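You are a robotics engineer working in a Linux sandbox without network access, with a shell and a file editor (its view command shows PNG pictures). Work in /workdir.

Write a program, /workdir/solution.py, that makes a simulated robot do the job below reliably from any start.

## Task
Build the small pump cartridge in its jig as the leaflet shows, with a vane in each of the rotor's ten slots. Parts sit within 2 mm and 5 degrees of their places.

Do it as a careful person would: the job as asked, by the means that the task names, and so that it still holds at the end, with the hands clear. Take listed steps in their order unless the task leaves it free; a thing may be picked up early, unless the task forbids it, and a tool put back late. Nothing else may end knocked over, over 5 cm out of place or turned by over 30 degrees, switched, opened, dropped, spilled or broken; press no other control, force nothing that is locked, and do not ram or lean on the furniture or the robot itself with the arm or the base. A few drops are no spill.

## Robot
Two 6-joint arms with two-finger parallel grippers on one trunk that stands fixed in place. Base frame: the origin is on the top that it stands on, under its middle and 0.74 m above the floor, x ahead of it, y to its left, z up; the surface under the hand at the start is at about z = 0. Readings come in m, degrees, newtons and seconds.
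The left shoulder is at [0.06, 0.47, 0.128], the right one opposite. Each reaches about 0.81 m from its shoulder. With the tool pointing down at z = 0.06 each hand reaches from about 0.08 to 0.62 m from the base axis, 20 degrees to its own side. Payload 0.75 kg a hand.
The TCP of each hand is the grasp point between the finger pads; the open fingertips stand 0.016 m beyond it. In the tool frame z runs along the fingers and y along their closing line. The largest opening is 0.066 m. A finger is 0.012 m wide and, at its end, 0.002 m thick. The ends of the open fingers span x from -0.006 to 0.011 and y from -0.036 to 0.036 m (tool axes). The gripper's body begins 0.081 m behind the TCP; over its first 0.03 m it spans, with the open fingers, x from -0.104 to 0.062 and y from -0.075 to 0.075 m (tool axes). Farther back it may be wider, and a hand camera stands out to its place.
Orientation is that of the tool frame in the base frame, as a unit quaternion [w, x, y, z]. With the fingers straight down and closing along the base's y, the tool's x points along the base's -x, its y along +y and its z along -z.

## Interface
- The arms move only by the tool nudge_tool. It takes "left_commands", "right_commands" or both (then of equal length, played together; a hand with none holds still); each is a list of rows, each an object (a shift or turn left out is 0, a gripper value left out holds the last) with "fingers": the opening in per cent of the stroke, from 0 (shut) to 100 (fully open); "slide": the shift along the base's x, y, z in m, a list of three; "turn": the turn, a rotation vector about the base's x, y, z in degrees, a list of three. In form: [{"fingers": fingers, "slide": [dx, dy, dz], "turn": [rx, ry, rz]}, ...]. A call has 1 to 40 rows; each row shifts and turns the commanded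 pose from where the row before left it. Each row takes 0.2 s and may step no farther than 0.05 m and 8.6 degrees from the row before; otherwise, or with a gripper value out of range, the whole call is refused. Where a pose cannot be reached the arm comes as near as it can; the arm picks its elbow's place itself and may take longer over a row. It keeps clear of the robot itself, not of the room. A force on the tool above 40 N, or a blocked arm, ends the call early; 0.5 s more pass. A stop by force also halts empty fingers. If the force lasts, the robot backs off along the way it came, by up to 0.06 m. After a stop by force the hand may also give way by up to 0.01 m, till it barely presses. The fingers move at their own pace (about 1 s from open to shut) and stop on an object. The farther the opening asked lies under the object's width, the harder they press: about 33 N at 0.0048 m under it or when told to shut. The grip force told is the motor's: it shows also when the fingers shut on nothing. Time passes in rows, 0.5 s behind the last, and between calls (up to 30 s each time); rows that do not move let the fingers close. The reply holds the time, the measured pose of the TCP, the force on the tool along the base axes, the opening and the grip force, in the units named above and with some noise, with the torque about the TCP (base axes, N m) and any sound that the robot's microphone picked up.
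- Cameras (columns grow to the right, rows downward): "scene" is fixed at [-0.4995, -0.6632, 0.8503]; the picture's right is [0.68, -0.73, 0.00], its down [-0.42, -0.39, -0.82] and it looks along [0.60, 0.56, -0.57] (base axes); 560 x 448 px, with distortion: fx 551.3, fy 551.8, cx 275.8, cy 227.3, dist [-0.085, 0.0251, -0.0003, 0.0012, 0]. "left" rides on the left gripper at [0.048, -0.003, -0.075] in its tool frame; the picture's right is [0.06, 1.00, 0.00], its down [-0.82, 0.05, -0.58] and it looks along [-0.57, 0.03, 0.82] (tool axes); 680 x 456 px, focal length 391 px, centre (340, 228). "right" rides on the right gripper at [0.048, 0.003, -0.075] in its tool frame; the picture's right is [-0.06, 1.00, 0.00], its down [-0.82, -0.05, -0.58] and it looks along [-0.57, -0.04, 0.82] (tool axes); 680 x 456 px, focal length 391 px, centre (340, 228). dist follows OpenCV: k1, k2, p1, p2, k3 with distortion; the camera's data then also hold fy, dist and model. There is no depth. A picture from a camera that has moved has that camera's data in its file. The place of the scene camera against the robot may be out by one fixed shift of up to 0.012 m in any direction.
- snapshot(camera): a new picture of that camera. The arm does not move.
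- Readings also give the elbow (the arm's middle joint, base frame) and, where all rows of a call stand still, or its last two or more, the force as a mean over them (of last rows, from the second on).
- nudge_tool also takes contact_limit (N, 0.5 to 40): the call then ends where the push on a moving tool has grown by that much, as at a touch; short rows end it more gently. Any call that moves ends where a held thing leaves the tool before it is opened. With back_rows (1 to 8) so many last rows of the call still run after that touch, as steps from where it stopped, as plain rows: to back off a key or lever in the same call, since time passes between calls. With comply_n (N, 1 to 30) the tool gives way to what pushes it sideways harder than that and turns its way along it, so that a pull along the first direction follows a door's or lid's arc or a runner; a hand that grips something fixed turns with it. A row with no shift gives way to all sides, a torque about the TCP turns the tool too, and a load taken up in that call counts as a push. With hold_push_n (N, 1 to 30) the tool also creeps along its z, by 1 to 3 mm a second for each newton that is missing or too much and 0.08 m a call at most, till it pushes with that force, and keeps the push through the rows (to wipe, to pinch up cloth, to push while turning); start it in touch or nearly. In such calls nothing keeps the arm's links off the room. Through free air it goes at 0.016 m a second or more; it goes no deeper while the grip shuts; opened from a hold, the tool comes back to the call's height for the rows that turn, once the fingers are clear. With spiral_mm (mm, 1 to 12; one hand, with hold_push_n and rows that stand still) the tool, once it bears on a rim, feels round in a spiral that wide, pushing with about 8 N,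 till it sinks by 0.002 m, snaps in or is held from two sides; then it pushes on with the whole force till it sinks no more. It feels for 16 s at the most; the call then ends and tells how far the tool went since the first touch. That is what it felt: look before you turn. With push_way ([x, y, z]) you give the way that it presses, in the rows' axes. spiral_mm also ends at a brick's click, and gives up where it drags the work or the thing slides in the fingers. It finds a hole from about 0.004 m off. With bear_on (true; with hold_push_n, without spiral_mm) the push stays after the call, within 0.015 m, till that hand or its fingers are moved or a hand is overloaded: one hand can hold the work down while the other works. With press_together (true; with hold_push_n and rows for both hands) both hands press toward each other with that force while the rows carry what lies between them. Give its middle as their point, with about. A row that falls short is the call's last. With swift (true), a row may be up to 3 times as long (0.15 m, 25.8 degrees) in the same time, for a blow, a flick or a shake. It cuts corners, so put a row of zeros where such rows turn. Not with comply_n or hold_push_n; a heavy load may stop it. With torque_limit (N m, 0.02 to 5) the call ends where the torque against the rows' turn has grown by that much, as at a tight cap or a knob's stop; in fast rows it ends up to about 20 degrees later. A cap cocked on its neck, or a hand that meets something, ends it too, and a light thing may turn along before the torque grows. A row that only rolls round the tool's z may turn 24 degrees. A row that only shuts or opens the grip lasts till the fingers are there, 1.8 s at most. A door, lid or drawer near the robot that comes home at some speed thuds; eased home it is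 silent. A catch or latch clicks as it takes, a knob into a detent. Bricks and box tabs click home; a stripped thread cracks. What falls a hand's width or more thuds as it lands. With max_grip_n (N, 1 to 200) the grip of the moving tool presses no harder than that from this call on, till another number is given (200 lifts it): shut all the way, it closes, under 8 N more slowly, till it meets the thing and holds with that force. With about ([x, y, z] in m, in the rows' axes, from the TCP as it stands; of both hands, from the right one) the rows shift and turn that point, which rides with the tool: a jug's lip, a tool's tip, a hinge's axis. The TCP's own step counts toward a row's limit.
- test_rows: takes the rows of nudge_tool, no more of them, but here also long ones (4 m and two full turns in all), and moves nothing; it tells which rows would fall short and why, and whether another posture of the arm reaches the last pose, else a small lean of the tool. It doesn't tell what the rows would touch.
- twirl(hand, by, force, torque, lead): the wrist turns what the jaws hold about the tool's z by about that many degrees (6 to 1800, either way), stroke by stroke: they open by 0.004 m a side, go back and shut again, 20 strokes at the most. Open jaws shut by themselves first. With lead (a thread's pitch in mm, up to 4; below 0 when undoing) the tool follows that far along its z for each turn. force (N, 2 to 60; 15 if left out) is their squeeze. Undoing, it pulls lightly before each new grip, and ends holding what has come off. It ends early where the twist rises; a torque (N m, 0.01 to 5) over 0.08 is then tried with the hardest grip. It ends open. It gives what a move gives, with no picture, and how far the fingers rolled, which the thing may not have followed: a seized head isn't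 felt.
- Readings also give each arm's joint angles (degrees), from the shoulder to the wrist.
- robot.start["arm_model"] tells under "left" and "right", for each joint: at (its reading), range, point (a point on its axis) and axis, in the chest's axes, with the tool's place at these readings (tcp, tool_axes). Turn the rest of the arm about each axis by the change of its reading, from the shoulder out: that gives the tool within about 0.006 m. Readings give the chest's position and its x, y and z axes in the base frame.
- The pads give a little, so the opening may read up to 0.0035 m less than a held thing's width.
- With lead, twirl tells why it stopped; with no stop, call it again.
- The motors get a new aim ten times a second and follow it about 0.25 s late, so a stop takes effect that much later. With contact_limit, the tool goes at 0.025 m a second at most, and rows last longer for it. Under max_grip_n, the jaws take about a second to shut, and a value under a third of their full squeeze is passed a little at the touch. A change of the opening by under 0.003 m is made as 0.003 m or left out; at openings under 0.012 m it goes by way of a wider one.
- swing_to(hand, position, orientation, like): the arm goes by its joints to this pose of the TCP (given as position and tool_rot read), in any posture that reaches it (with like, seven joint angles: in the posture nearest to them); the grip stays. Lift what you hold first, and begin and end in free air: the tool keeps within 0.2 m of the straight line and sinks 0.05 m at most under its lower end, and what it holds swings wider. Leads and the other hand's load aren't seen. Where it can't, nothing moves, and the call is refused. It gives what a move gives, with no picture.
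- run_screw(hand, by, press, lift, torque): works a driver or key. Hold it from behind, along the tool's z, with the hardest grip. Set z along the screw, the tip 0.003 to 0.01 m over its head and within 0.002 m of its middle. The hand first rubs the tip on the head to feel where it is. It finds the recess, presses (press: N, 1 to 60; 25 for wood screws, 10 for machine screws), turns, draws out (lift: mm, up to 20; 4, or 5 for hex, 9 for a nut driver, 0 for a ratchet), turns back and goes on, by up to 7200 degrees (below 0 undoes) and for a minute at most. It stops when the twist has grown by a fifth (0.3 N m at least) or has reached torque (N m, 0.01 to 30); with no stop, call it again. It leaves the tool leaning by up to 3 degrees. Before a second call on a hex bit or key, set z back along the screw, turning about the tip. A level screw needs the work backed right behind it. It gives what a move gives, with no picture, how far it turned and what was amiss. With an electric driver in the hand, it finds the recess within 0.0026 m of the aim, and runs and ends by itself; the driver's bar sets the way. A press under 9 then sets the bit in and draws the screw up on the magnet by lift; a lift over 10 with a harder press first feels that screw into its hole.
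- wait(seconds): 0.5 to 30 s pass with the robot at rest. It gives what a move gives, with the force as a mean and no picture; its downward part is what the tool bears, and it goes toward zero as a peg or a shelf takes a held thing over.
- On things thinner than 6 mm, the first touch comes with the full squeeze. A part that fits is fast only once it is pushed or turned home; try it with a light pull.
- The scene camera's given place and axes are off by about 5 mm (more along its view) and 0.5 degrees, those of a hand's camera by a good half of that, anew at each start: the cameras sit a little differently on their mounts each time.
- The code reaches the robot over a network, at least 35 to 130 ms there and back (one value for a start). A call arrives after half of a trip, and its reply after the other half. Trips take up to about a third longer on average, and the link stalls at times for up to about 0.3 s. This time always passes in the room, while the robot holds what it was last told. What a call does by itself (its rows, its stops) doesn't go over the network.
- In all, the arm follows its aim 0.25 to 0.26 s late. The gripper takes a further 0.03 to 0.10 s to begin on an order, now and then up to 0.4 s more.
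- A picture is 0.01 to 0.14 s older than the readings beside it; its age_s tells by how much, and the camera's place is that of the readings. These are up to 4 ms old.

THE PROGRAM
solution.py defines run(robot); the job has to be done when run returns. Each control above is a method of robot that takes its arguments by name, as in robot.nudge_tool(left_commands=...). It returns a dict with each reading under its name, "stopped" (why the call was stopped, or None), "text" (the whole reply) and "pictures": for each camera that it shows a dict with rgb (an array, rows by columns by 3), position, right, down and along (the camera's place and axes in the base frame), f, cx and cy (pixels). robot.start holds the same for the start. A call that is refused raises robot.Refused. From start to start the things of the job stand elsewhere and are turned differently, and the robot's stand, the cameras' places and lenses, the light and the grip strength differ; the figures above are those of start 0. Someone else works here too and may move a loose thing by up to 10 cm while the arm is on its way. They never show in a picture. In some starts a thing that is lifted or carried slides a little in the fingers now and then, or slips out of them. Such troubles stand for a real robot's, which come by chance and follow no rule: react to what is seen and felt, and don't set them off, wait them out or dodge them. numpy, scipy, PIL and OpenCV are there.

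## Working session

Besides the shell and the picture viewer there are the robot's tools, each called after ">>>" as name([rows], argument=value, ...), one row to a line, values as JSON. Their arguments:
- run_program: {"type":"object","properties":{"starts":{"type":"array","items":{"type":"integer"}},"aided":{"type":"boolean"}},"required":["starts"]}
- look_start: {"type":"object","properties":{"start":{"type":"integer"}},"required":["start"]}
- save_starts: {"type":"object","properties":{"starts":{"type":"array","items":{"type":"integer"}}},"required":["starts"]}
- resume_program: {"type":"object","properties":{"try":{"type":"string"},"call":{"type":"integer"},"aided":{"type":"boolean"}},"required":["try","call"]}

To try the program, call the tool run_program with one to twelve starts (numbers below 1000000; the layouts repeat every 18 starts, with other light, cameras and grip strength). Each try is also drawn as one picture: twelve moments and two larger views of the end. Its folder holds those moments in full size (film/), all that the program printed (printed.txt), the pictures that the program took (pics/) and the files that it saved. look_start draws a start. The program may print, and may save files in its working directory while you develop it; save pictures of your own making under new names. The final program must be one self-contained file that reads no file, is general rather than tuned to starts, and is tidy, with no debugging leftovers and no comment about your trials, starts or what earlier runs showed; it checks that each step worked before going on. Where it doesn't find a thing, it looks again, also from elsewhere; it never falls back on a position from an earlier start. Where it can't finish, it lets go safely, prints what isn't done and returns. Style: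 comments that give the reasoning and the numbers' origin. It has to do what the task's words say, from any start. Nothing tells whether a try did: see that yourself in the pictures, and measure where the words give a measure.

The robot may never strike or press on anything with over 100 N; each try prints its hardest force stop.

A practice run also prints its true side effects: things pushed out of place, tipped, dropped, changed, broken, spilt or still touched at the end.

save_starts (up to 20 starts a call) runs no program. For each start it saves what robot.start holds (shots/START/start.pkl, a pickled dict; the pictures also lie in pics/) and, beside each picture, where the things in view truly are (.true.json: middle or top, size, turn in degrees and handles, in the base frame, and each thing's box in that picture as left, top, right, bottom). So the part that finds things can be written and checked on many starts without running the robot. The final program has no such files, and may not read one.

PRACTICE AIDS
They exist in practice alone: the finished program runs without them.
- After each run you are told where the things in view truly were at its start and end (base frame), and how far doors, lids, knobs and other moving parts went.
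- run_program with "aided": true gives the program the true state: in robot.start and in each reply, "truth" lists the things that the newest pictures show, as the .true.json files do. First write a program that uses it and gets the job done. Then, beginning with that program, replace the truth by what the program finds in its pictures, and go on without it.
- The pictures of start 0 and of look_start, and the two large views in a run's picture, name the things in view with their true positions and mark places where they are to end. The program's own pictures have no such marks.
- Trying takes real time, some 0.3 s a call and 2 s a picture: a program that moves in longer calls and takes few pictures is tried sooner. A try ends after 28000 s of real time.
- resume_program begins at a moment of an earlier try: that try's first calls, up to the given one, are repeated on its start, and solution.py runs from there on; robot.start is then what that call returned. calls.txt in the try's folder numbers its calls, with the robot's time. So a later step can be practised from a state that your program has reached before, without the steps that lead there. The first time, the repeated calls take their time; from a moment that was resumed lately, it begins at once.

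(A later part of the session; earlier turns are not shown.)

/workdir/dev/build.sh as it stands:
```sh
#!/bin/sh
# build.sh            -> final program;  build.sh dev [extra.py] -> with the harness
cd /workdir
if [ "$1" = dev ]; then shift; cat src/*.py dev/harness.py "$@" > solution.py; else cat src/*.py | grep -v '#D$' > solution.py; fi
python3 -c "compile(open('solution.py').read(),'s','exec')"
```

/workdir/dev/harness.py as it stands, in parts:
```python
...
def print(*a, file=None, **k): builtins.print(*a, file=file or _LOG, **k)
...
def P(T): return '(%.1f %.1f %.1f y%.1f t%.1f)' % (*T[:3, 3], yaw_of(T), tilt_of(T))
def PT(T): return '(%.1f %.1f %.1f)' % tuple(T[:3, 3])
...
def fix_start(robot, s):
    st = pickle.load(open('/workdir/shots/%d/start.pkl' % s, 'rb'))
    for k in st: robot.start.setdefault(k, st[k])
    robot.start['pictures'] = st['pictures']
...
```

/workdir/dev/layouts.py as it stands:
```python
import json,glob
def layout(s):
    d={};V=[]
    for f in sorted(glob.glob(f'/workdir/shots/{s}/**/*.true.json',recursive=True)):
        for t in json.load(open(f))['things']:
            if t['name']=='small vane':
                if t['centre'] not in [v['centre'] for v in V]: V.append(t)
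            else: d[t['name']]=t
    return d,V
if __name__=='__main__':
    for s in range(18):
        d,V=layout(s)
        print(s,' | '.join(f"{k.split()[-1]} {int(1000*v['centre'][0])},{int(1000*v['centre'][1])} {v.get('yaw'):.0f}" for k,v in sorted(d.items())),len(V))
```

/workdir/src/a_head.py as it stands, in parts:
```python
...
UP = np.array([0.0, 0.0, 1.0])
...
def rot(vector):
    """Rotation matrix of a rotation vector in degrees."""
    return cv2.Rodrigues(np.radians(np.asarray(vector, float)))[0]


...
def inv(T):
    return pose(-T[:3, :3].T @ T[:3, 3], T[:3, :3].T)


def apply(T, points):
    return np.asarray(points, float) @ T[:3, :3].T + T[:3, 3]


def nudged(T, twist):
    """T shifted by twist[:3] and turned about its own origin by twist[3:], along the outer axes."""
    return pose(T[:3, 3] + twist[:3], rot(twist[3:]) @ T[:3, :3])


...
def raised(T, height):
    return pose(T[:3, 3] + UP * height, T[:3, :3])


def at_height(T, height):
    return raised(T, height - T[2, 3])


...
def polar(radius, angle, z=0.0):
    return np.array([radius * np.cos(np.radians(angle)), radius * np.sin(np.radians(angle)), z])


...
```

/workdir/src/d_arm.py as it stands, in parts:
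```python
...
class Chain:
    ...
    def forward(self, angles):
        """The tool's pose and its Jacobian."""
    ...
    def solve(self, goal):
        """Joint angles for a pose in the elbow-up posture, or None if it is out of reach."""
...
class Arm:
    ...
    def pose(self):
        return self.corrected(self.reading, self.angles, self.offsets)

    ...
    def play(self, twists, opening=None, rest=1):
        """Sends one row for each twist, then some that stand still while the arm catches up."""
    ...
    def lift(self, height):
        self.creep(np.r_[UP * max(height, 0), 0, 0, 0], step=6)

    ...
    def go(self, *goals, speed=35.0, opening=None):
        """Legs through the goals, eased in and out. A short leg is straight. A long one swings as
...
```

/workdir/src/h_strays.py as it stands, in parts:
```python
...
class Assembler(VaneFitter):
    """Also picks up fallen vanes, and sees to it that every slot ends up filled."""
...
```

```bash
cd /workdir/dev && cat t3.py && timeout 500 python3 t3.py
```

```text
from lib import *
from layouts import layout
class R: start=pickle.load(open('/workdir/shots/0/start.pkl','rb'))
JIGS={4:(270,0),10:(220,-50),16:(170,0)}
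def bench(s,cls=None):
    d,V=layout(s);b=(cls or Builder)(R);b.active=b.arms[0]
    for k,n in(('jig','outlet plate'),('rotor','slotted rotor'),('ring','small cam ring'),('cover','inlet cover'),('block','vane block')):
        if n in d: b.places[k]=level(np.r_[d[n]['centre'][:2],0]*1000,d[n]['yaw']+(0 if k=='rotor' else 90))
    if s in JIGS: b.places['jig']=level((*JIGS[s],0),0)
    if s==16: b.places['block']=level((79,-150,0),6)
    return b
def desc(b,p):
    pl=b.plan(p)
    if pl.arm is None: return p.shape.name+' NONE'
    G=b.places[p.shape.name]@pl.grasp;H=b.places['jig']@level(UP*p.seat,pl.turn)@pl.grasp
    q=[pl.arm.chain.solve(at_height(T,150)) for T in(G,H)]
    return '%s %s c%3.0f lean%3.0f el %3.0f %3.0f'%(p.shape.name,pl.arm.side[0],pl.cost,np.degrees(np.arcsin(-G[2,0])),q[0][2],q[1][2])
def one(s):
    b=bench(s);out=[];t=time.time()
    for n,p in PARTS.items():
        out.append(desc(b,p));del b.places[n]
    return '%2d '%s+' | '.join(out)+' %.1fs'%(time.time()-t)
if __name__=='__main__':
  from multiprocessing import Pool
  for l in Pool(6).map(one,range(18)): print(l)
 0 rotor l c  7 lean  0 el  94  73 | ring l c 24 lean-25 el 123  71 | cover l c 37 lean-18 el  68  85 11.5s
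 1 rotor l c 79 lean 18 el 103  90 | ring l c 13 lean  0 el 134  84 | cover l c 32 lean  0 el  81  73 5.2s
 2 rotor l c 30 lean-32 el 123  75 | ring l c 49 lean  0 el 107  89 | cover l c 10 lean  0 el 123  97 8.9s
 3 rotor l c 10 lean  0 el 130 103 | ring l c 11 lean  0 el 118  94 | cover l c 13 lean  0 el  96 103 4.1s
 4 rotor r c 52 lean 18 el  69  74 | ring l c  8 lean  0 el 113  70 | cover l c 34 lean 18 el  96  75 10.1s
 5 rotor l c 29 lean-32 el 128  72 | ring l c 10 lean  0 el 121  88 | cover l c 10 lean  0 el 116  97 6.0s
 6 rotor l c  7 lean  0 el  97  72 | ring l c  9 lean  0 el 130  84 | cover l c 50 lean 18 el  91  90 4.2s
 7 rotor l c 10 lean  0 el 124  97 | ring l c 15 lean  0 el 112  92 | cover l c 27 lean 18 el  71  83 7.4s
 8 rotor l c  7 lean  0 el  95  73 | ring l c 11 lean  0 el 141  82 | cover l c 43 lean 18 el 101  88 4.2s
 9 rotor l c 34 lean-10 el  88  90 | ring l c 13 lean  0 el 118  90 | cover l c 19 lean-18 el 118  96 5.9s
10 rotor r c 11 lean  0 el  72  79 | ring l c 37 lean-40 el 135  73 | cover l c 23 lean 18 el  86  66 15.6s
11 rotor l c 10 lean  0 el 134  97 | ring l c 13 lean  0 el 127  88 | cover l c 45 lean 18 el  85  85 4.5s
12 rotor l c 11 lean  0 el 118  97 | ring l c 25 lean-18 el 113  77 | cover l c 27 lean-10 el  71  92 11.1s
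13 rotor l c 30 lean-32 el 109  72 | ring l c 11 lean  0 el 122  84 | cover l c 79 lean-10 el  97  74 7.1s
14 rotor l c 12 lean  0 el  88  92 | ring l c 11 lean  0 el 119 101 | cover l c 41 lean-32 el 123  63 7.4s
15 rotor l c 27 lean-18 el  89  70 | ring l c 11 lean  0 el 117  84 | cover l c 46 lean 18 el 109  88 6.9s
16 rotor l c 20 lean-18 el  76  72 | ring l c 21 lean-18 el 111  76 | cover l c 16 lean-18 el  88  69 9.2s
17 rotor l c  8 lean  0 el 128  73 | ring l c 15 lean-18 el  94  74 | cover l c 15 lean  0 el  91  73 3.0s
```

```bash
cd /workdir && grep -h "^PLAN" runs/03[0-2]_start*/log.txt runs/02[5-9]_start*/log.txt | awk '{printf "%s %d %s lean %d\n",$2,$3,$4,$7+0.5}' | sort | awk '{k=$1" "$5; c[k]++} END{for(k in c) print k,c[k]}' | sort -k1,1 -k2,2n; sed -n 1,110p runs/032_start100/log.txt | grep -v "sink\|feel" | cut -c1-170
```

```text
cover 0 23
cover 10 8
cover 18 16
cover 25 11
cover 32 3
ring 0 49
ring 10 2
ring 18 4
ring 25 2
ring 32 3
ring 48 5
rotor 0 26
rotor 10 10
rotor 18 8
rotor 25 5
rotor 32 12
rotor 40 2
 v0 fit fingers (4.0 -3.9 -1.2 y0.2 t0.0) sc 0.98 n114
 v0 fit fingers (-2.0 -1.3 1.2 y-0.2 t0.1) sc 0.97 n114
{'mast': '(0.0 0.0 0.0 y0.0 t0.0)', 'jig': '(251.1 -61.2 2.8 y2.6 t0.0)', 'cover': '(371.9 108.1 8.5 y-62.7 t0.0)', 'ring': '(88.2 128.3 -13.1 y12.7 t0.0)', 'rotor': '(33
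 v14 find jig (235.4 -70.1 -1.6 y-2.5 t4.7) sc 0.84 n434
 v15 find jig (221.1 -43.0 1.3 y-2.6 t1.0) sc 0.87 n370
 v16 find jig (226.7 -45.6 -0.1 y0.3 t0.3) sc 0.86 n343
 v17 find jig (230.5 -43.8 3.7 y-0.1 t0.3) sc 0.79 n382
 v18 find jig (228.9 -43.5 3.1 y-0.3 t0.8) sc 0.84 n397
 v19 find rotor (325.1 -67.8 1.7 y-8.6 t0.4) sc 0.73 n273
PLAN rotor 4.281218269229155 right 378.0 lean 0.0
 v20 find rotor (324.0 -69.5 1.1 y-8.5 t1.4) sc 0.70 n289
at grasp [-0.23 -0.57  1.26 -0.    0.06 -0.44]
 v22 fit rotor (267.3 -99.6 113.6 y18.1 t2.2) sc 0.58 n266
held [ 0.09 -0.26 -1.44  0.42 -1.01  0.36]
 v22 fit jig (228.4 -43.9 1.5 y0.1 t0.1) sc 0.75 n162
 v23 fit rotor (227.9 -42.8 83.4 y18.5 t1.1) sc 0.67 n264
held [ 0.94 -0.14  0.61 -0.24 -1.16  0.21]
 v23 fit jig (227.6 -44.4 1.4 y0.1 t0.0) sc 0.91 n76
  entry [-0.72 -0.15 -1.54 -0.09  0.2  -0.19]
 v24 find rotor (227.6 -45.5 33.9 y17.8 t1.4) sc 0.73 n281
 v24 find rotor (226.2 -44.2 33.8 y18.0 t1.8) sc 0.73 n279
 v24 find rotor (225.2 -46.7 37.1 y18.1 t3.6) sc 0.65 n281
 v24 find rotor (222.3 -50.7 58.2 y-2.2 t0.2) sc 0.15 n283
 v24 find rotor (224.0 -47.3 63.5 y4.6 t2.8) sc 0.19 n286
 v24 find rotor (224.0 -48.9 67.7 y2.1 t0.7) sc 0.13 n284
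SEATED rotor (-0.7 -0.6 32.5 y17.8 t1.4) 0.7280832527166662
 v24 fit jig (228.0 -45.5 1.5 y0.0 t0.9) sc 0.78 n537
 v25 find jig (234.0 -65.6 3.2 y2.0 t4.2) sc 0.72 n509
 v26 find jig (206.7 -58.5 -1.3 y2.5 t1.0) sc 0.59 n518
 v27 find jig (202.0 -58.6 1.9 y-0.3 t0.5) sc 0.71 n468
 v28 find jig (202.9 -54.7 0.0 y-1.5 t0.4) sc 0.72 n521
 v29 find jig (202.7 -55.0 -1.1 y-1.6 t0.6) sc 0.72 n481
 v30 find ring (49.1 138.2 -0.4 y8.2 t0.4) sc 0.62 n310
 v30 find jig (48.3 138.0 0.5 y93.2 t0.4) sc 0.24 n407
 v30 find cover (32.9 125.3 -2.5 y-81.6 t0.1) sc 0.24 n324
PLAN ring 39.41342037981221 left 0 lean 48.0
 v31 find ring (50.8 136.1 2.4 y9.3 t0.9) sc 0.45 n270
The ring: it is no longer where it was.
 v32 find ring (49.6 137.5 1.0 y8.7 t0.3) sc 0.56 n307
 v32 find jig (48.5 137.4 1.9 y-38.8 t0.4) sc 0.24 n389
 v32 find cover (28.0 132.4 2.4 y-81.4 t0.6) sc 0.22 n315
PLAN ring 36.62417743270408 left 0 lean 48.0
 v33 find ring (50.6 135.7 2.2 y9.3 t0.3) sc 0.51 n268
The ring: it is no longer where it was.
 v34 find ring (49.2 137.3 1.0 y8.7 t0.1) sc 0.57 n308
 v34 find jig (48.9 137.3 2.7 y-24.8 t0.2) sc 0.25 n357
 v34 find cover (27.9 132.5 2.4 y-81.7 t0.7) sc 0.24 n315
PLAN ring 36.63285530753853 left 0 lean 48.0
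 v35 find ring (50.5 135.8 2.1 y9.3 t0.4) sc 0.48 n264
The ring: it is no longer where it was.
 v36 find ring (49.6 137.5 0.9 y9.0 t0.3) sc 0.57 n308
 v36 find jig (49.5 137.7 2.7 y-24.8 t0.4) sc 0.23 n359
 v36 find cover (27.7 132.8 1.7 y-81.3 t0.6) sc 0.22 n315
PLAN ring 36.72344654248899 left 0 lean 48.0
 v37 find ring (50.6 135.6 2.1 y9.6 t0.5) sc 0.47 n264
The ring: it is no longer where it was.
 v38 find ring (49.4 137.7 0.7 y8.3 t0.2) sc 0.56 n308
 v38 find jig (47.5 137.1 1.3 y-58.6 t0.6) sc 0.21 n412
 v38 find cover (28.3 133.0 2.4 y-81.5 t0.6) sc 0.23 n315
PLAN ring 36.577909335076264 left 0 lean 48.0
 v39 find ring (49.8 134.9 2.1 y9.5 t0.3) sc 0.57 n268
at grasp [-1.07 -0.24 -0.58  0.36  0.27 -0.17]
 v41 fit ring (277.6 -59.0 99.6 y-16.4 t1.7) sc 0.18 n114
 v41 fit ring (277.6 -58.1 98.1 y-1.3 t10.7) sc 0.24 n128
 v41 fit ring (272.2 -60.6 98.0 y-6.5 t4.3) sc 0.18 n122
 v41 fit ring (280.2 -57.4 99.5 y-0.4 t11.4) sc 0.22 n112
 v41 fit ring (267.3 -63.7 98.6 y-2.6 t14.8) sc 0.18 n133
 v41 fit ring (272.9 -60.3 95.3 y-0.9 t3.0) sc 0.14 n132
 v41 fit ring (278.9 -57.6 97.1 y0.4 t4.4) sc 0.17 n113
 v41 fit ring (271.7 -60.7 95.0 y-4.5 t8.6) sc 0.37 n131
 v41 fit ring (283.4 -55.1 96.1 y-0.6 t16.4) sc 0.25 n26
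 v41 fit ring (267.5 -64.1 95.6 y0.0 t13.1) sc 0.12 n146
 v41 fit ring (277.0 -58.6 93.5 y0.4 t3.0) sc 0.17 n116
 v41 fit ring (278.1 -59.1 90.3 y-1.1 t7.6) sc 0.10 n151
 v41 fit ring (272.1 -60.9 92.5 y-3.7 t6.8) sc 0.19 n146
 v41 fit ring (282.8 -56.0 90.8 y-1.1 t14.0) sc 0.08 n164
 v41 fit ring (266.7 -63.0 93.9 y4.4 t14.1) sc 0.15 n149
 !! t310.3 left stopped in row 6 (left hand): the force on the tool passed its limit at 40 N (the readings are from after the stop); the commanded pose is now the measure
 !! t314.6 left stopped in row 5 (left hand): the force on the tool passed its limit at 40 N (the readings are from after the stop); the commanded pose is now the measure
 !! t317.9 left stopped in row 4 (left hand): the force on the tool passed its limit at 40 N (the readings are from after the stop); the commanded pose is now the measure
 !! t321.8 left stopped in row 5 (left hand): the force on the tool passed its limit at 40 N (the readings are from after the stop); the commanded pose is now the measure
The ring: the left arm does not get there.
 v42 find ring (202.3 -55.3 -2.4 y-70.5 t0.7) sc 0.23 n310
 v42 find ring (242.7 -44.1 44.6 y-58.1 t32.5) sc 0.37 n297
 v42 find ring (238.5 -46.6 38.5 y35.3 t30.1) sc 0.26 n293
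 v42 find ring (234.1 -50.2 36.7 y36.5 t30.7) sc 0.24 n274
 v42 find ring (240.2 -44.9 43.5 y44.8 t32.4) sc 0.33 n295
 v42 find ring (234.4 -52.3 38.4 y33.4 t38.6) sc 0.27 n285
 v42 find ring (223.7 -42.2 48.7 y24.0 t51.1) sc 0.60 n307
```

```bash
cd /workdir && awk '{t=substr($2,2)+0} t>285 && t<345' runs/032_start100/moves.txt | cut -c1-150; awk '$0 ~ /30[0-9]\.[0-9]|31[01]\.[0-9]/' runs/032_start100/calls.txt | cut -c1-150 | head -20; grep -c "passed its limit" runs/0[23]*/log.txt | grep -v ":0"
```

```text
125 t285.1 l (68.0 205.2 85.8) F[ 2. -2.  3.] w30.0 g0 sent 0   
126 t290.1 l (27.7 170.0 60.3) F[1. 1. 2.] w30.0 g0 sent 21 [-40.5 -36.5 -23.    0.2   0.6   1.4]  
127 t291.5 l (27.1 171.2 54.9) F[ 1. -0.  3.] w30.0 g0 sent 3 [-2.3  4.2 -6.9 -0.4 -0.4 -0.4]  
128 t292.6 l (27.4 167.8 54.9) F[-2.  6.  1.] w30.0 g0 sent 2 [ 2.2 -8.   3.8 -1.3 -0.3 -0.5]  
129 t294.6 l (29.3 166.9 42.1) F[ 0. -1.  3.] w30.0 g0 sent 6 [  0.1   5.6 -16.6   0.8   0.1   0.3]  
130 t295.9 l (26.3 168.6 39.6) F[ 2. -0.  3.] w30.0 g0 sent 3 [-3.5  1.7 -3.2  0.2  0.1 -0.7]  
131 t297.1 l (26.6 168.3 37.3) F[-3.  4.  1.] w30.0 g0 sent 2 [ 3.4 -5.   1.7 -0.6  0.1  0. ]  
132 t298.5 l (27.8 167.5 38.1) F[-1.  4.  1.] w14.9 g20 sent 0  op0.0 
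133 t299.2 l (27.8 167.5 38.1) F[-1.  4.  2.] w14.9 g20 sent 0   
134 t300.0 l (27.8 167.5 38.1) F[-1.  4.  2.] w14.9 g21 sent 0   
135 t302.8 l (25.7 174.7 76.2) F[  0.  -1. -15.] w14.4 g22 sent 9 [ 0.3 -2.1 50.9 -1.  -0.2 -0.1]  
136 t307.6 l (259.7 -25.6 135.5) F[-1.  2. -6.] w14.4 g21 sent 20 [ 232.9 -201.5   62.1   -1.7   -0.1   -8.7]  
137 t308.3 l (259.7 -25.5 135.2) F[-3.  2. -6.] w14.4 g21 sent 0   
138 t310.3 l (242.0 -15.1 95.2) F[-8. 11. -8.] w13.8 g21 sent 20 [-233.9  201.5  -69.4   -0.    -0.6    8.1]  
139 t313.2 l (245.0 -15.4 131.2) F[  3.  -5. -15.] w13.9 g21 sent 11 [ 1.1 -0.7 62.1 -0.4 -0.5 -0. ]  
140 t314.6 l (237.6 -14.5 124.8) F[-7. 10. -8.] w14.4 g21 sent 19 [-218.5  191.6  -64.8   -7.    -6.     6.4]  
141 t316.6 l (244.0 -14.0 149.6) F[ -6.   9. -11.] w14.3 g21 sent 6 [ 0.5 -0.6 32.9 -0.5 -0.4  0. ]  
142 t317.9 l (227.5 -8.4 106.4) F[-8. 12. -8.] w13.1 g21 sent 18 [-217.5  191.2  -83.5  -10.2   -7.     4.8]  
143 t320.4 l (229.9 -8.2 136.3) F[  1.  -1. -14.] w13.0 g22 sent 9 [ 0.9 -0.6 50.9 -0.4 -0.5  0. ]  
144 t321.8 l (228.0 -4.1 121.5) F[-8. 11. -8.] w12.8 g21 sent 18 [-203.   185.1  -69.7  -15.6  -10.1    3.6]  
145 t323.8 l (229.3 -4.5 144.0) F[ -3.   5. -12.] w13.0 g21 sent 6 [ 0.1 -1.1 36.6 -0.6 -0.2  0.1]  
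146 t326.6 l (229.0 -6.7 138.9) F[ 6. -8. -6.] w13.0 g20 sent 10 [  0.   0. -14.   0.   0.   0.]  
147 t328.1 l (228.7 -6.7 134.8) F[ 7. -7. -6.] w13.0 g21 sent 4 [ 0.   0.  -5.1  0.   0.   0. ]  
148 t329.4 l (228.5 -6.9 132.3) F[ 0. -1. -6.] w13.0 g21 sent 3 [ 0.   0.  -4.1  0.   0.   0. ]  
149 t330.6 l (228.8 -7.6 131.8) F[ 2. -3. -5.] w13.0 g21 sent 2 [ 0.   0.  -2.5  0.   0.   0. ]  
150 t333.4 l (227.5 -6.9 120.3) F[ 2. -2. -4.] w13.0 g21 sent 10 [  0.   0. -14.   0.   0.   0.]  
151 t335.7 l (227.4 -7.4 111.2) F[ 2. -1. -5.] w13.0 g21 sent 8 [  0.    0.  -11.4   0.    0.    0. ]  
152 t337.9 l (229.5 -8.5 102.5) F[ 3. -2. -3.] w12.8 g22 sent 7 [ 0.   0.  -9.1 -0.   0.   0. ]  
153 t339.8 l (230.4 -8.9 96.8) F[ 3. -4. -2.] w12.7 g21 sent 6 [ 0.   0.  -8.8 -0.   0.   0. ]  
154 t341.4 l (231.0 -9.5 93.9) F[ 2. -1. -1.] w12.7 g21 sent 4 [ 0.   0.  -5.6 -0.   0.   0. ]  
155 t342.5 l (231.8 -9.9 91.9) F[ 4. -3.  3.] w12.7 g21 sent 2 [ 0.  0. -3.  0.  0.  0.]  
156 t343.7 l (232.3 -9.6 91.4) F[ 6. -3.  5.] w12.7 g21 sent 2 [ 0.  0. -2.  0.  0.  0.]  
157 t344.8 l (226.8 -10.5 89.4) F[ 3. -4.  3.] w23.8 g0 sent 0  op23.7 
171 300.0 s nudge_tool
172 300.0 s snapshot
173 302.8 s nudge_tool
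174 307.6 s nudge_tool
175 308.3 s nudge_tool
176 308.4 s snapshot
177 310.3 s nudge_tool
runs/020_start6/log.txt:1
runs/021_start10/log.txt:4
runs/021_start16/log.txt:11
runs/021_start4/log.txt:31
runs/022_start10/log.txt:9
runs/023_start4/log.txt:20
runs/025_start47/log.txt:2
runs/029_start40/log.txt:16
runs/030_start67/log.txt:2
runs/030_start74/log.txt:8
runs/031_start83/log.txt:2
runs/032_start100/log.txt:4
runs/032_start110/log.txt:4
```

>>> save_starts(starts=[95,100,102,110])

```text
shots/95: start.pkl, pics/000_scene.true.json, pics/000_right.true.json, pics/000_left.true.json
shots/100: start.pkl, pics/000_scene.true.json, pics/000_right.true.json, pics/000_left.true.json
shots/102: start.pkl, pics/000_scene.true.json, pics/000_right.true.json, pics/000_left.true.json
shots/110: start.pkl, pics/000_scene.true.json, pics/000_right.true.json, pics/000_left.true.json
```

```bash
cd /workdir && cat > dev/x11.py <<'E'
def run(robot):
    fix_start(robot,100)
    b=Assembler(robot);arm=b.arms[0];b.active=arm;arm.play([])
    far=arm.pose;near=nudged(far,np.r_[-200,190,10,0,0,8]);far=raised(far,10)
    print(P(far),arm.angles)
    for speed in(12,17,22,28,35):
      for rep in range(2):
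        for goal in(near,far):
            try:
                arm.go(goal,speed=speed);print(speed,'ok',PT(arm.pose),arm.force,arm.angles)
            except Halt:
                print(speed,'HALT',PT(arm.pose),arm.force,arm.angles);arm.lift(160-arm.pose[2,3]);arm.go(goal,speed=10)
E
sh dev/build.sh dev dev/x11.py
```

```text
(no output)
```

>>> resume_program(try="032_start100", call=176)

```text
start 100: the program crashed; ended at 317 s after 4 calls; force stops 2, the hardest at 40 N; side effects: vc ring is still touched; picture: runs/035_start100/film.png
truly, at the start (base frame, m): slotted rotor middle [0.317, -0.075, 0.017], turned -81.0 degrees; small cam ring middle [0.065, 0.143, 0.017], turned -80.0 degrees; inlet cover middle [0.348, 0.116, 0.014], turned 25.0 degrees; small vane middle [0.11, -0.166, 0.021], turned -20.0 degrees; small vane middle [0.1, -0.194, 0.021], turned -20.0 degrees; small vane middle [0.09, -0.222, 0.021], turned -20.0 degrees; small vane middle [0.08, -0.251, 0.021], turned -20.0 degrees; small vane middle [0.07, -0.279, 0.021], turned -20.0 degrees; small vane middle [0.146, -0.179, 0.021], turned -20.0 degrees; small vane middle [0.136, -0.207, 0.021], turned -20.0 degrees; small vane middle [0.126, -0.235, 0.021], turned -20.0 degrees; small vane middle [0.116, -0.263, 0.021], turned -20.0 degrees; small vane middle [0.106, -0.292, 0.021], turned -20.0 degrees; lid middle [0.57, 0.51, 0.153], turned -80.0 degrees; penetrating oil can middle [0.57, 0.51, 0.081], turned -80.0 degrees; leaflet middle [0.515, -0.228, 0.133], turned -85.0 degrees
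truly, at the end (base frame, m): slotted rotor middle [0.22, -0.05, 0.049], turned -55.0 degrees; small cam ring middle [0.272, -0.036, 0.096], turned -95.0 degrees; inlet cover middle [0.348, 0.116, 0.014], turned 25.0 degrees; small vane middle [0.11, -0.166, 0.021], turned -20.0 degrees; small vane middle [0.1, -0.194, 0.021], turned -20.0 degrees; small vane middle [0.09, -0.222, 0.021], turned -20.0 degrees; small vane middle [0.08, -0.251, 0.021], turned -20.0 degrees; small vane middle [0.07, -0.279, 0.021], turned -20.0 degrees; small vane middle [0.146, -0.179, 0.021], turned -20.0 degrees; small vane middle [0.136, -0.207, 0.021], turned -20.0 degrees; small vane middle [0.126, -0.235, 0.021], turned -20.0 degrees; small vane middle [0.116, -0.263, 0.021], turned -20.0 degrees; small vane middle [0.106, -0.292, 0.021], turned -20.0 degrees; outlet plate middle [0.22, -0.05, 0.041], turned -90.0 degrees; vane block middle [0.108, -0.229, 0.008], turned -110.0 degrees; leaflet middle [0.515, -0.228, 0.133], turned -85.0 degrees
Traceback (most recent call last):
  File "solution.py", line 1937, in run
    arm.go(goal,speed=speed);print(speed,'ok',PT(arm.pose),arm.force,arm.angles)
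    ~~~~~~^^^^^^^^^^^^^^^^^^
  File "solution.py", line 740, in go
    self.play(twists, opening)
    ~~~~~~~~~^^^^^^^^^^^^^^^^^
  File "solution.py", line 1926, in _drop_play
    return _play2(self, twists, opening, rest)
  File "solution.py", line 1890, in _dev_play
    return _play(self, twists, opening, rest)
  File "solution.py", line 677, in play
    raise Halt(self.halted)
<run_path>.Halt: stopped in row 9 (left hand): the force on the tool passed its limit at 40 N (the readings are from after the stop); the commanded pose is now the measured one

During handling of the above exception, another exception occurred:

Traceback (most recent call last):
  File "solution.py", line 1939, in run
    print(speed,'HALT',PT(arm.pose),arm.force,arm.angles);arm.lift(160-arm.pose[2,3]);arm.go(goal,speed=10)
                                                                                      ~~~~~~^^^^^^^^^^^^^^^
  File "solution.py", line 740, in go
    self.play(twists, opening)
    ~~~~~~~~~^^^^^^^^^^^^^^^^^
  File "solution.py", line 1926, in _drop_play
    return _play2(self, twists, opening, rest)
  File "solution.py", line 1890, in _dev_play
    return _play(self, twists, opening, rest)
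  File "solution.py", line 677, in play
    raise Halt(self.halted)
<run_path>.Halt: stopped in row 7 (left hand): the force on the tool passed its limit at 40 N (the readings are from after the stop); the commanded pose is now the measured one
```

```bash
cd /workdir && cat runs/035_start100/log.txt | cut -c1-200; cat runs/035_start100/moves.txt; grep -h -B1 "passed its limit" runs/029_start40/log.txt runs/030_start74/log.txt runs/031_start83/log.txt runs/030_start67/log.txt| grep '!!' | cut -c1-60,190-
```

```text
 v0 fit fingers (-0.2 -1.4 0.0 y0.0 t0.0) sc -0.00 n114
 v0 fit fingers (-2.0 -1.3 1.2 y-0.2 t0.1) sc 0.97 n114
(271.0 -27.5 136.0 y-147.7 t135.2) [  52.    40.1   59.7   44.7   86.6 -100.1]
 !! t311.4 left stopped in row 9 (left hand): the force on the tool passed its limit at 40 N (the readings are from after the stop); the commanded pose is now the measured one {} (260.5 -14.0 86.8)
12 HALT (260.5 -14.0 86.8) [-8.4 10.7 -4.8] [  51.9   40.2   67.5   45.1   83.2 -101.1]
 !! t316.8 left stopped in row 7 (left hand): the force on the tool passed its limit at 40 N (the readings are from after the stop); the commanded pose is now the measured one {} (259.8 -10.8 116.8)
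1 t308.4 l (271.1 -27.6 126.2) F[-2.  2. -5.] w14.4 g21 
2 t308.4 r (242.3 -401.4 239.6) F[0. 0. 0.] w66.0 g0 
3 t309.2 l (271.0 -27.5 126.0) F[-2.  2. -5.] w14.4 g21 sent 0   
4 t311.4 l (260.5 -14.0 86.8) F[-8. 11. -5.] w13.8 g21 sent 35 [-200.   190.    10.     0.1    0.1    8. ]  
5 t314.9 l (263.4 -15.6 133.8) F[  5.  -7. -15.] w13.8 g20 sent 14 [ 1.1 -0.6 80.5 -0.4 -0.5 -0. ]  
6 t316.8 l (259.8 -10.8 116.8) F[-10.  11.  -8.] w13.8 g21 sent 40 [-192.4  178.1    2.2   -6.5   -4.5    6.1]  
 !! t1333.3 right stopped in row 4 (right hand): the force o-143.0 17.9)
 !! t1414.0 right stopped in row 3 (right hand): the force o-142.7 17.8)
 !! t1492.0 right stopped in row 3 (right hand): the force o-142.1 17.7)
 !! t1557.3 right stopped in row 4 (right hand): the force o-142.9 17.8)
 !! t1622.5 right stopped in row 3 (right hand): the force o-142.8 18.0)
 !! t1687.1 right stopped in row 4 (right hand): the force o-143.7 17.8)
 !! t1752.5 right stopped in row 4 (right hand): the force o-144.8 18.0)
 !! t1818.3 right stopped in row 4 (right hand): the force o-142.9 17.9)
 !! t966.4 left stopped in row 6 (left hand): the force on t.2 143.7)
 !! t972.3 left stopped in row 20 (left hand): the force on .3 142.1)
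 !! t975.3 left stopped in row 6 (left hand): the force on t0 142.2)
 !! t976.4 left row 3 (row 3: the arm is stretched; short by
 !! t977.9 left stopped in row 5 (left hand): the force on t8 140.8)
 !! t979.1 left row 3 (row 3: the arm is stretched; short by
 !! t980.3 left stopped in row 4 (left hand): the force on t8 130.5)
 !! t981.4 left row 3 (row 3: the arm is stretched; short by
 !! t983.0 left stopped in row 6 (left hand): the force on t2 135.6)
 !! t984.2 left row 3 (row 3: the arm is stretched; short by
 !! t985.8 left stopped in row 6 (left hand): the force on t6 134.6)
 !! t987.2 left row 3 (row 3: joint 5 at its end (1 is at th
 !! t989.0 left stopped in row 7 (left hand): the force on t0 138.0)
 !! t1037.4 left stopped in row 4 (left hand): the force on .9 32.9)
 !! t900.3 left stopped in row 1 (left hand): the force on t9 95.8)
```

```bash
cd /workdir && cat > dev/x11.py <<'E'
def fold(arm,goal):
    bend=80-arm.angles[2]
    q=arm.angles+arm.offsets
    here=arm.pose
    W=[]
    for sh,el in((-0.6*bend-4,0),(-0.6*bend-1,bend)):
        T=arm.chain.forward(q+[0,sh,el,0,0,0])[0]
        wrist=apply(T,[0,0,-195])
        W.append(pose(wrist+here[:3,2]*195,here[:3,:3]))
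    print([(PT(w),arm.chain.solve(w).round()) for w in W])
    return W
def run(robot):
    fix_start(robot,100)
    b=Assembler(robot);arm=b.arms[0];b.active=arm;arm.play([])
    far=arm.pose;near=nudged(far,np.r_[-200,190,10,0,0,8]);far=raised(far,10)
    print(P(far),arm.angles)
    for out in(0,0,15,30,45):
        for goal in(nudged(far,np.r_[polar(out,-67),0,0,0]),near):
            try:
                arm.go(*(fold(arm,goal) if goal is near else []),goal);print(out,'ok',PT(arm.pose),arm.force,arm.angles)
            except Halt as e:
                print(out,'HALT',str(e)[:20],PT(arm.pose),arm.force,arm.angles);arm.lift(160-arm.pose[2,3])
E
sh dev/build.sh dev dev/x11.py
```

```text
(no output)
```

>>> resume_program(try="032_start100", call=176)

```text
start 100: the program ran to its end; ended at 332 s after 16 calls; force stops 5, the hardest at 40 N; side effects: vc ring is still touched; picture: runs/036_start100/film.png
truly, at the start (base frame, m): slotted rotor middle [0.317, -0.075, 0.017], turned -81.0 degrees; small cam ring middle [0.065, 0.143, 0.017], turned -80.0 degrees; inlet cover middle [0.348, 0.116, 0.014], turned 25.0 degrees; small vane middle [0.11, -0.166, 0.021], turned -20.0 degrees; small vane middle [0.1, -0.194, 0.021], turned -20.0 degrees; small vane middle [0.09, -0.222, 0.021], turned -20.0 degrees; small vane middle [0.08, -0.251, 0.021], turned -20.0 degrees; small vane middle [0.07, -0.279, 0.021], turned -20.0 degrees; small vane middle [0.146, -0.179, 0.021], turned -20.0 degrees; small vane middle [0.136, -0.207, 0.021], turned -20.0 degrees; small vane middle [0.126, -0.235, 0.021], turned -20.0 degrees; small vane middle [0.116, -0.263, 0.021], turned -20.0 degrees; small vane middle [0.106, -0.292, 0.021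], turned -20.0 degrees; lid middle [0.57, 0.51, 0.153], turned -80.0 degrees; penetrating oil can middle [0.57, 0.51, 0.081], turned -80.0 degrees; leaflet middle [0.515, -0.228, 0.133], turned -85.0 degrees
truly, at the end (base frame, m): slotted rotor middle [0.22, -0.05, 0.049], turned -55.0 degrees; small cam ring middle [0.298, -0.077, 0.123], turned -97.0 degrees; inlet cover middle [0.348, 0.116, 0.014], turned 25.0 degrees; small vane middle [0.11, -0.166, 0.021], turned -20.0 degrees; small vane middle [0.1, -0.194, 0.021], turned -20.0 degrees; small vane middle [0.09, -0.222, 0.021], turned -20.0 degrees; small vane middle [0.08, -0.251, 0.021], turned -20.0 degrees; small vane middle [0.07, -0.279, 0.021], turned -20.0 degrees; small vane middle [0.146, -0.179, 0.021], turned -20.0 degrees; small vane middle [0.136, -0.207, 0.021], turned -20.0 degrees; small vane middle [0.126, -0.235, 0.021], turned -20.0 degrees; small vane middle [0.116, -0.263, 0.021], turned -20.0 degrees; small vane middle [0.106, -0.292, 0.021], turned -20.0 degrees; outlet plate middle [0.22, -0.05, 0.041], turned -90.0 degrees; leaflet middle [0.515, -0.228, 0.133], turned -85.0 degrees; vane block middle [0.108, -0.229, 0.008], turned -110.0 degrees
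```

```bash
cd /workdir && cat runs/036_start100/log.txt | cut -c1-200
```

```text
 v0 fit fingers (-0.2 -1.4 0.0 y0.0 t0.0) sc -0.00 n114
 v0 fit fingers (-2.0 -1.3 1.2 y-0.2 t0.1) sc 0.97 n114
(270.8 -27.4 136.0 y-147.7 t135.2) [  52.    40.1   59.7   44.7   86.6 -100.1]
0 ok (269.7 -25.9 128.3) [ -8.3   9.8 -10.4] [ 52.   40.1  59.3  44.6  87.6 -99.6]
[('(232.0 22.3 274.1)', array([ 52.,  24.,  59.,  45.,  99., -88.])), ('(232.7 21.4 141.8)', array([  52.,   27.,   80.,   45.,   82., -105.]))]
 !! t311.7 left stopped in row 6 (left hand): the force on the tool passed its limit at 40 N (the readings are from after the stop); the commanded pose is now the measured one {} (261.1 -12.0 139.7)
0 HALT stopped in row 6 (le (261.1 -12.0 139.7) [ 0.8 -2.  -4.5] [ 52.   40.1  57.4  44.   94.  -91.7]
0 ok (272.1 -27.2 134.8) [ 4.2 -4.6 -5.7] [ 52.   40.1  57.9  44.2  88.2 -98.7]
[('(230.3 25.8 287.3)', array([ 52.,  23.,  57.,  45., 101., -86.])), ('(232.8 22.6 147.7)', array([  52.,   26.,   80.,   45.,   83., -104.]))]
 !! t316.4 left stopped in row 5 (left hand): the force on the tool passed its limit at 40 N (the readings are from after the stop); the commanded pose is now the measured one {} (262.3 -15.0 136.6)
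0 HALT stopped in row 5 (le (262.3 -15.0 136.6) [ 0.6 -1.2 -4.4] [ 52.   40.2  57.8  44.1  92.7 -93. ]
15 ok (276.7 -38.8 142.6) [-11.1  13.6  -9.4] [ 52.3  42.9  51.3  44.4  90.4 -96.1]
[('(220.3 34.6 330.3)', array([ 52.,  22.,  51.,  46., 106., -81.])), ('(229.2 23.1 157.3)', array([  52.,   25.,   80.,   45.,   83., -104.]))]
 !! t320.8 left stopped in row 5 (left hand): the force on the tool passed its limit at 40 N (the readings are from after the stop); the commanded pose is now the measured one {} (271.5 -31.6 143.8)
15 HALT stopped in row 5 (le (271.5 -31.6 143.8) [ 1.   0.1 -3.5] [ 52.4  43.   50.9  44.   93.2 -91. ]
30 ok (281.6 -53.4 138.8) [-11.8  16.   -9.1] [ 52.9  47.7  43.   44.3  92.6 -92.6]
[('(206.4 45.7 371.9)', array([ 53.,  22.,  42.,  48., 111., -73.])), ('(224.8 21.4 158.5)', array([  53.,   24.,   80.,   45.,   83., -102.]))]
 !! t325.2 left stopped in row 6 (left hand): the force on the tool passed its limit at 40 N (the readings are from after the stop); the commanded pose is now the measured one {} (273.1 -42.7 141.0)
30 HALT stopped in row 6 (le (273.1 -42.7 141.0) [ 0.1 -2.3 -4.3] [ 52.9  47.9  42.7  44.6  96.8 -87. ]
45 ok (287.5 -67.2 134.2) [-12.4  16.2  -9.8] [ 53.1  55.1  30.1  45.   97.  -88.2]
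[('(180.3 76.4 432.8)', array([ 53.,  22.,  28.,  54., 120., -60.])), ('(220.6 22.7 162.5)', array([  53.,   24.,   80.,   45.,   84., -102.]))]
 !! t329.9 left stopped in row 6 (left hand): the force on the tool passed its limit at 40 N (the readings are from after the stop); the commanded pose is now the measured one {} (280.3 -59.8 130.6)
45 HALT stopped in row 6 (le (280.3 -59.8 130.6) [-11.5  15.8  -9. ] [ 53.2  55.2  31.1  45.8  99.4 -83.8]
```

```bash
cd /workdir && cat > dev/x11.py <<'E'
def radii(arm):
    q=arm.angles;c=arm.chain;T=np.eye(4);pts=[]
    for point, axis, change in zip(c.points, c.axes, q - c.home):
        pts.append(apply(T, point));turn = rot(axis * change);T = T @ pose(point - turn @ point, turn)
    T=T@c.tool;u=polar(1,-q[0])
    return [round((p-c.shoulder)@u) for p in (pts[2],pts[4],T[:3,3])]
def run(robot):
    fix_start(robot,100)
    b=Assembler(robot);arm=b.arms[0];b.active=arm;arm.play([])
    print(P(arm.pose),arm.angles,radii(arm))
    arm.go(at_height(arm.pose,170))
    R=arm.pose[:3,:3]
    def at(r,turn,z=170): return pose(arm.chain.shoulder*[1,1,0]+polar(r,-60,z),rot([0,0,turn])@R)
    for turn,rs in((0,range(440,600,15)),):
      for r in rs:
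        try:
            arm.go(at(r,turn));q=arm.angles.copy();rr=radii(arm)
            arm.go(at(r-70,turn),speed=20);print(turn,r,'ok',q,rr,arm.force)
        except Halt as e:
            print(turn,r,'HALT',q,rr,arm.angles,arm.force);break
E
sh dev/build.sh dev dev/x11.py
```

```text
(no output)
```

>>> resume_program(try="032_start100", call=173)

```text
start 100: the program ran to its end; ended at 327 s after 14 calls; force stops 1, the hardest at 40 N; side effects: vc ring is still touched; picture: runs/037_start100/film.png
truly, at the start (base frame, m): slotted rotor middle [0.317, -0.075, 0.017], turned -81.0 degrees; small cam ring middle [0.065, 0.143, 0.017], turned -80.0 degrees; inlet cover middle [0.348, 0.116, 0.014], turned 25.0 degrees; small vane middle [0.11, -0.166, 0.021], turned -20.0 degrees; small vane middle [0.1, -0.194, 0.021], turned -20.0 degrees; small vane middle [0.09, -0.222, 0.021], turned -20.0 degrees; small vane middle [0.08, -0.251, 0.021], turned -20.0 degrees; small vane middle [0.07, -0.279, 0.021], turned -20.0 degrees; small vane middle [0.146, -0.179, 0.021], turned -20.0 degrees; small vane middle [0.136, -0.207, 0.021], turned -20.0 degrees; small vane middle [0.126, -0.235, 0.021], turned -20.0 degrees; small vane middle [0.116, -0.263, 0.021], turned -20.0 degrees; small vane middle [0.106, -0.292, 0.021], turned -20.0 degrees; lid middle [0.57, 0.51, 0.153], turned -80.0 degrees; penetrating oil can middle [0.57, 0.51, 0.081], turned -80.0 degrees; leaflet middle [0.515, -0.228, 0.133], turned -85.0 degrees
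truly, at the end (base frame, m): slotted rotor middle [0.22, -0.05, 0.049], turned -55.0 degrees; small cam ring middle [0.323, 0.032, 0.1], turned -89.0 degrees; inlet cover middle [0.348, 0.116, 0.014], turned 25.0 degrees; small vane middle [0.11, -0.166, 0.021], turned -20.0 degrees; small vane middle [0.1, -0.194, 0.021], turned -20.0 degrees; small vane middle [0.09, -0.222, 0.021], turned -20.0 degrees; small vane middle [0.08, -0.251, 0.021], turned -20.0 degrees; small vane middle [0.07, -0.279, 0.021], turned -20.0 degrees; small vane middle [0.146, -0.179, 0.021], turned -20.0 degrees; small vane middle [0.136, -0.207, 0.021], turned -20.0 degrees; small vane middle [0.126, -0.235, 0.021], turned -20.0 degrees; small vane middle [0.116, -0.263, 0.021], turned -20.0 degrees; small vane middle [0.106, -0.292, 0.021], turned -20.0 degrees; outlet plate middle [0.22, -0.05, 0.041], turned -90.0 degrees; vane block middle [0.108, -0.229, 0.008], turned -110.0 degrees; leaflet middle [0.515, -0.228, 0.133], turned -85.0 degrees
```

```bash
cd /workdir && cat runs/037_start100/log.txt | cut -c1-200
```

```text
 v0 fit fingers (-0.2 -1.4 0.0 y0.0 t0.0) sc -0.00 n114
 v0 fit fingers (-2.0 -1.3 1.2 y-0.2 t0.1) sc 0.97 n114
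(35.5 179.8 65.4 y-143.4 t136.6) [  68.1   -7.9  145.8   63.    47.2 -116.8] [18, 219, 261]
0 440 ok [  42.4   17.8   87.6   43.7   84.4 -103.4] [148, 438, 418] [ 9.5 -7.  -9.1]
0 455 ok [  42.7   19.5   83.9   42.    85.  -102.5] [156, 448, 431] [ 7.5 -7.  -9.5]
0 470 ok [  43.    22.1   80.2   42.2   85.5 -101.6] [168, 461, 445] [ 8.4 -8.2 -9.2]
0 485 ok [  43.7   25.    75.4   42.5   86.5 -100.1] [181, 476, 461] [10.3 -8.6 -8.2]
0 500 ok [ 44.1  28.1  70.3  42.5  87.7 -98.5] [194, 491, 477] [10.1 -9.1 -8.7]
 !! t326.9 left stopped in row 5 (left hand): the force on the tool passed its limit at 40 N (the readings are from after the stop); the commanded pose is now the measured one {} (304.8 56.0 122.5)
0 515 HALT [ 44.7  31.3  64.6  42.3  88.7 -96.3] [207, 505, 495] [ 43.3  31.1  75.6  41.9  86.6 -99.2] [-8.6  7.9 -9.8]
```

```bash
cd /workdir && cat > dev/x11.py <<'E'
def radii(arm):
    q=arm.angles;c=arm.chain;T=np.eye(4);pts=[]
    for point, axis, change in zip(c.points, c.axes, q - c.home):
        pts.append(apply(T, point));turn = rot(axis * change);T = T @ pose(point - turn @ point, turn)
    T=T@c.tool;u=polar(1,-q[0])
    return [round((p-c.shoulder)@u) for p in (pts[2],pts[4],T[:3,3],apply(T,RINGC))]
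RINGC=np.zeros(3)
def run(robot):
    global RINGC
    fix_start(robot,100)
    b=Assembler(robot);arm=b.arms[0];b.active=arm;arm.play([])
    RINGC=apply(inv(arm.pose),[60,143,55])
    print(P(arm.pose),arm.angles,radii(arm),RINGC)
    arm.go(at_height(arm.pose,170))
    R=arm.pose[:3,:3]
    def at(r,turn,z,tilt): 
        A=rot([0,0,turn])@R@rot([0,tilt,0]);return pose(arm.chain.shoulder*[1,1,0]+polar(r,-55,z)+A[:,2]*[195,195,0],A)
    for turn,tilt,z in((90,0,190),(90,0,120),(45,0,170),(-45,0,170),(90,-25,150),(90,-45,150),(90,-45,250),(-90,-25,150)):
      try: arm.go(at(380,turn,z+30,tilt))
      except Trouble as e: print('x',e);continue
      for r in range(400,600,12):
        try:
            arm.go(at(r,turn,z,tilt));q=arm.angles.copy();rr=radii(arm)
            arm.go(at(r-50,turn,z+10,tilt),speed=20);last=(q,rr)
        except Halt as e:
            print(turn,tilt,z,'ok',*last,'HALT',q,rr,arm.angles,arm.force)
            for _ in range(4):
                try: arm.go(pose(arm.pose[:3,3]-polar(30,-55)-UP*10,arm.pose[:3,:3]),speed=15);break
                except Halt: print('again')
            break
E
sh dev/build.sh dev dev/x11.py
```

```text
(no output)
```

>>> resume_program(try="032_start100", call=173)

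```text
start 100: the program ran to its end; ended at 489 s after 117 calls; force stops 7, the hardest at 40 N; side effects: vc ring is still touched; picture: runs/038_start100/film.png
truly, at the start (base frame, m): slotted rotor middle [0.317, -0.075, 0.017], turned -81.0 degrees; small cam ring middle [0.065, 0.143, 0.017], turned -80.0 degrees; inlet cover middle [0.348, 0.116, 0.014], turned 25.0 degrees; small vane middle [0.11, -0.166, 0.021], turned -20.0 degrees; small vane middle [0.1, -0.194, 0.021], turned -20.0 degrees; small vane middle [0.09, -0.222, 0.021], turned -20.0 degrees; small vane middle [0.08, -0.251, 0.021], turned -20.0 degrees; small vane middle [0.07, -0.279, 0.021], turned -20.0 degrees; small vane middle [0.146, -0.179, 0.021], turned -20.0 degrees; small vane middle [0.136, -0.207, 0.021], turned -20.0 degrees; small vane middle [0.126, -0.235, 0.021], turned -20.0 degrees; small vane middle [0.116, -0.263, 0.021], turned -20.0 degrees; small vane middle [0.106, -0.292, 0.021], turned -20.0 degrees; lid middle [0.57, 0.51, 0.153], turned -80.0 degrees; penetrating oil can middle [0.57, 0.51, 0.081], turned -80.0 degrees; leaflet middle [0.515, -0.228, 0.133], turned -85.0 degrees
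truly, at the end (base frame, m): slotted rotor middle [0.22, -0.05, 0.049], turned -55.0 degrees; small cam ring middle [0.159, 0.236, 0.123], turned -176.0 degrees; inlet cover middle [0.331, 0.132, 0.014], turned 24.0 degrees; small vane middle [0.11, -0.166, 0.021], turned -20.0 degrees; small vane middle [0.1, -0.194, 0.021], turned -20.0 degrees; small vane middle [0.09, -0.222, 0.021], turned -20.0 degrees; small vane middle [0.08, -0.251, 0.021], turned -20.0 degrees; small vane middle [0.07, -0.279, 0.021], turned -20.0 degrees; small vane middle [0.146, -0.179, 0.021], turned -20.0 degrees; small vane middle [0.136, -0.207, 0.021], turned -20.0 degrees; small vane middle [0.126, -0.235, 0.021], turned -20.0 degrees; small vane middle [0.116, -0.263, 0.021], turned -20.0 degrees; small vane middle [0.106, -0.292, 0.021], turned -20.0 degrees; vane block middle [0.108, -0.229, 0.008], turned -110.0 degrees; outlet plate middle [0.22, -0.05, 0.041], turned -90.0 degrees; leaflet middle [0.516, -0.233, 0.133], turned -84.0 degrees
```

```bash
cd /workdir && grep -v '!!' runs/038_start100/log.txt | cut -c1-250
```

```text
 v0 fit fingers (-0.2 -1.4 0.0 y0.0 t0.0) sc -0.00 n114
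 v0 fit fingers (-2.0 -1.3 1.2 y-0.2 t0.1) sc 0.97 n114
(35.5 179.8 65.4 y-143.4 t136.6) [  68.1   -7.9  145.8   63.    47.2 -116.8] [18, 219, 261, 304] [ 1.74 44.13 10.61]
90 0 190 ok [55.1 14.3 87.5 -5.7 34.5 10.9] [132, 425, 564, 565] HALT [55.1 16.6 84.1 -5.9 35.6 10.9] [143, 438, 576, 577] [55.2 15.4 93.5 -5.7 33.9 12.2] [-2.   2.8 -6. ]
90 0 120 ok [55.  18.6 95.6 -8.4 22.2 14. ] [152, 426, 564, 565] HALT [55.  20.4 91.9 -7.4 24.  13. ] [160, 438, 576, 577] [ 54.8  19.9 101.5  -7.   21.9  13.7] [-4.4  7.  -7.1]
45 0 170 ok [ 54.6  17.9  86.   37.6  47.  -57.2] [149, 440, 545, 577] HALT [ 54.8  19.6  83.5  37.6  47.  -56.8] [157, 449, 555, 588] [ 54.7  19.2  92.8  37.9  45.7 -57.6] [-6.6  9.2 -9.6]
-45 0 170 ok [  54.6   33.7   60.3   33.7  112.4 -122.7] [216, 515, 429, 459] HALT [  54.8   37.4   53.9   34.5  114.9 -121. ] [230, 529, 442, 473] [  54.7   35.    66.8   33.4  110.9 -121.9] [-7.8 10.1 -9. ]
90 -25 150 ok [  52.3   15.1  107.1  174.9   10.1 -173.4] [136, 389, 574, 584] HALT [ 54.8  20.1 104.9  23.2 -13.  -18.1] [159, 405, 588, 592] [ 55.1  19.3 112.3  24.2 -13.3 -17.8] [-5.4  6.7 -6. ]
90 -45 150 ok [  52.3   15.1  107.1  174.9   10.1 -173.4] [136, 389, 574, 584] HALT [ 54.9  25.7 110.1   9.4 -44.1  -4.2] [184, 393, 591, 597] [ 55.1  25.3 119.    8.8 -45.8  -2.3] [-5.   7.  -5.7]
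90 -45 250 ok [ 54.9  12.3 104.8  14.3 -27.6 -10.3] [122, 389, 588, 593] HALT [ 55.   14.8 102.8  13.7 -27.1  -9.9] [134, 400, 599, 604] [ 54.9  13.5 111.7  13.4 -28.4  -8. ] [ 1.3 -0.5 -4.5]
```

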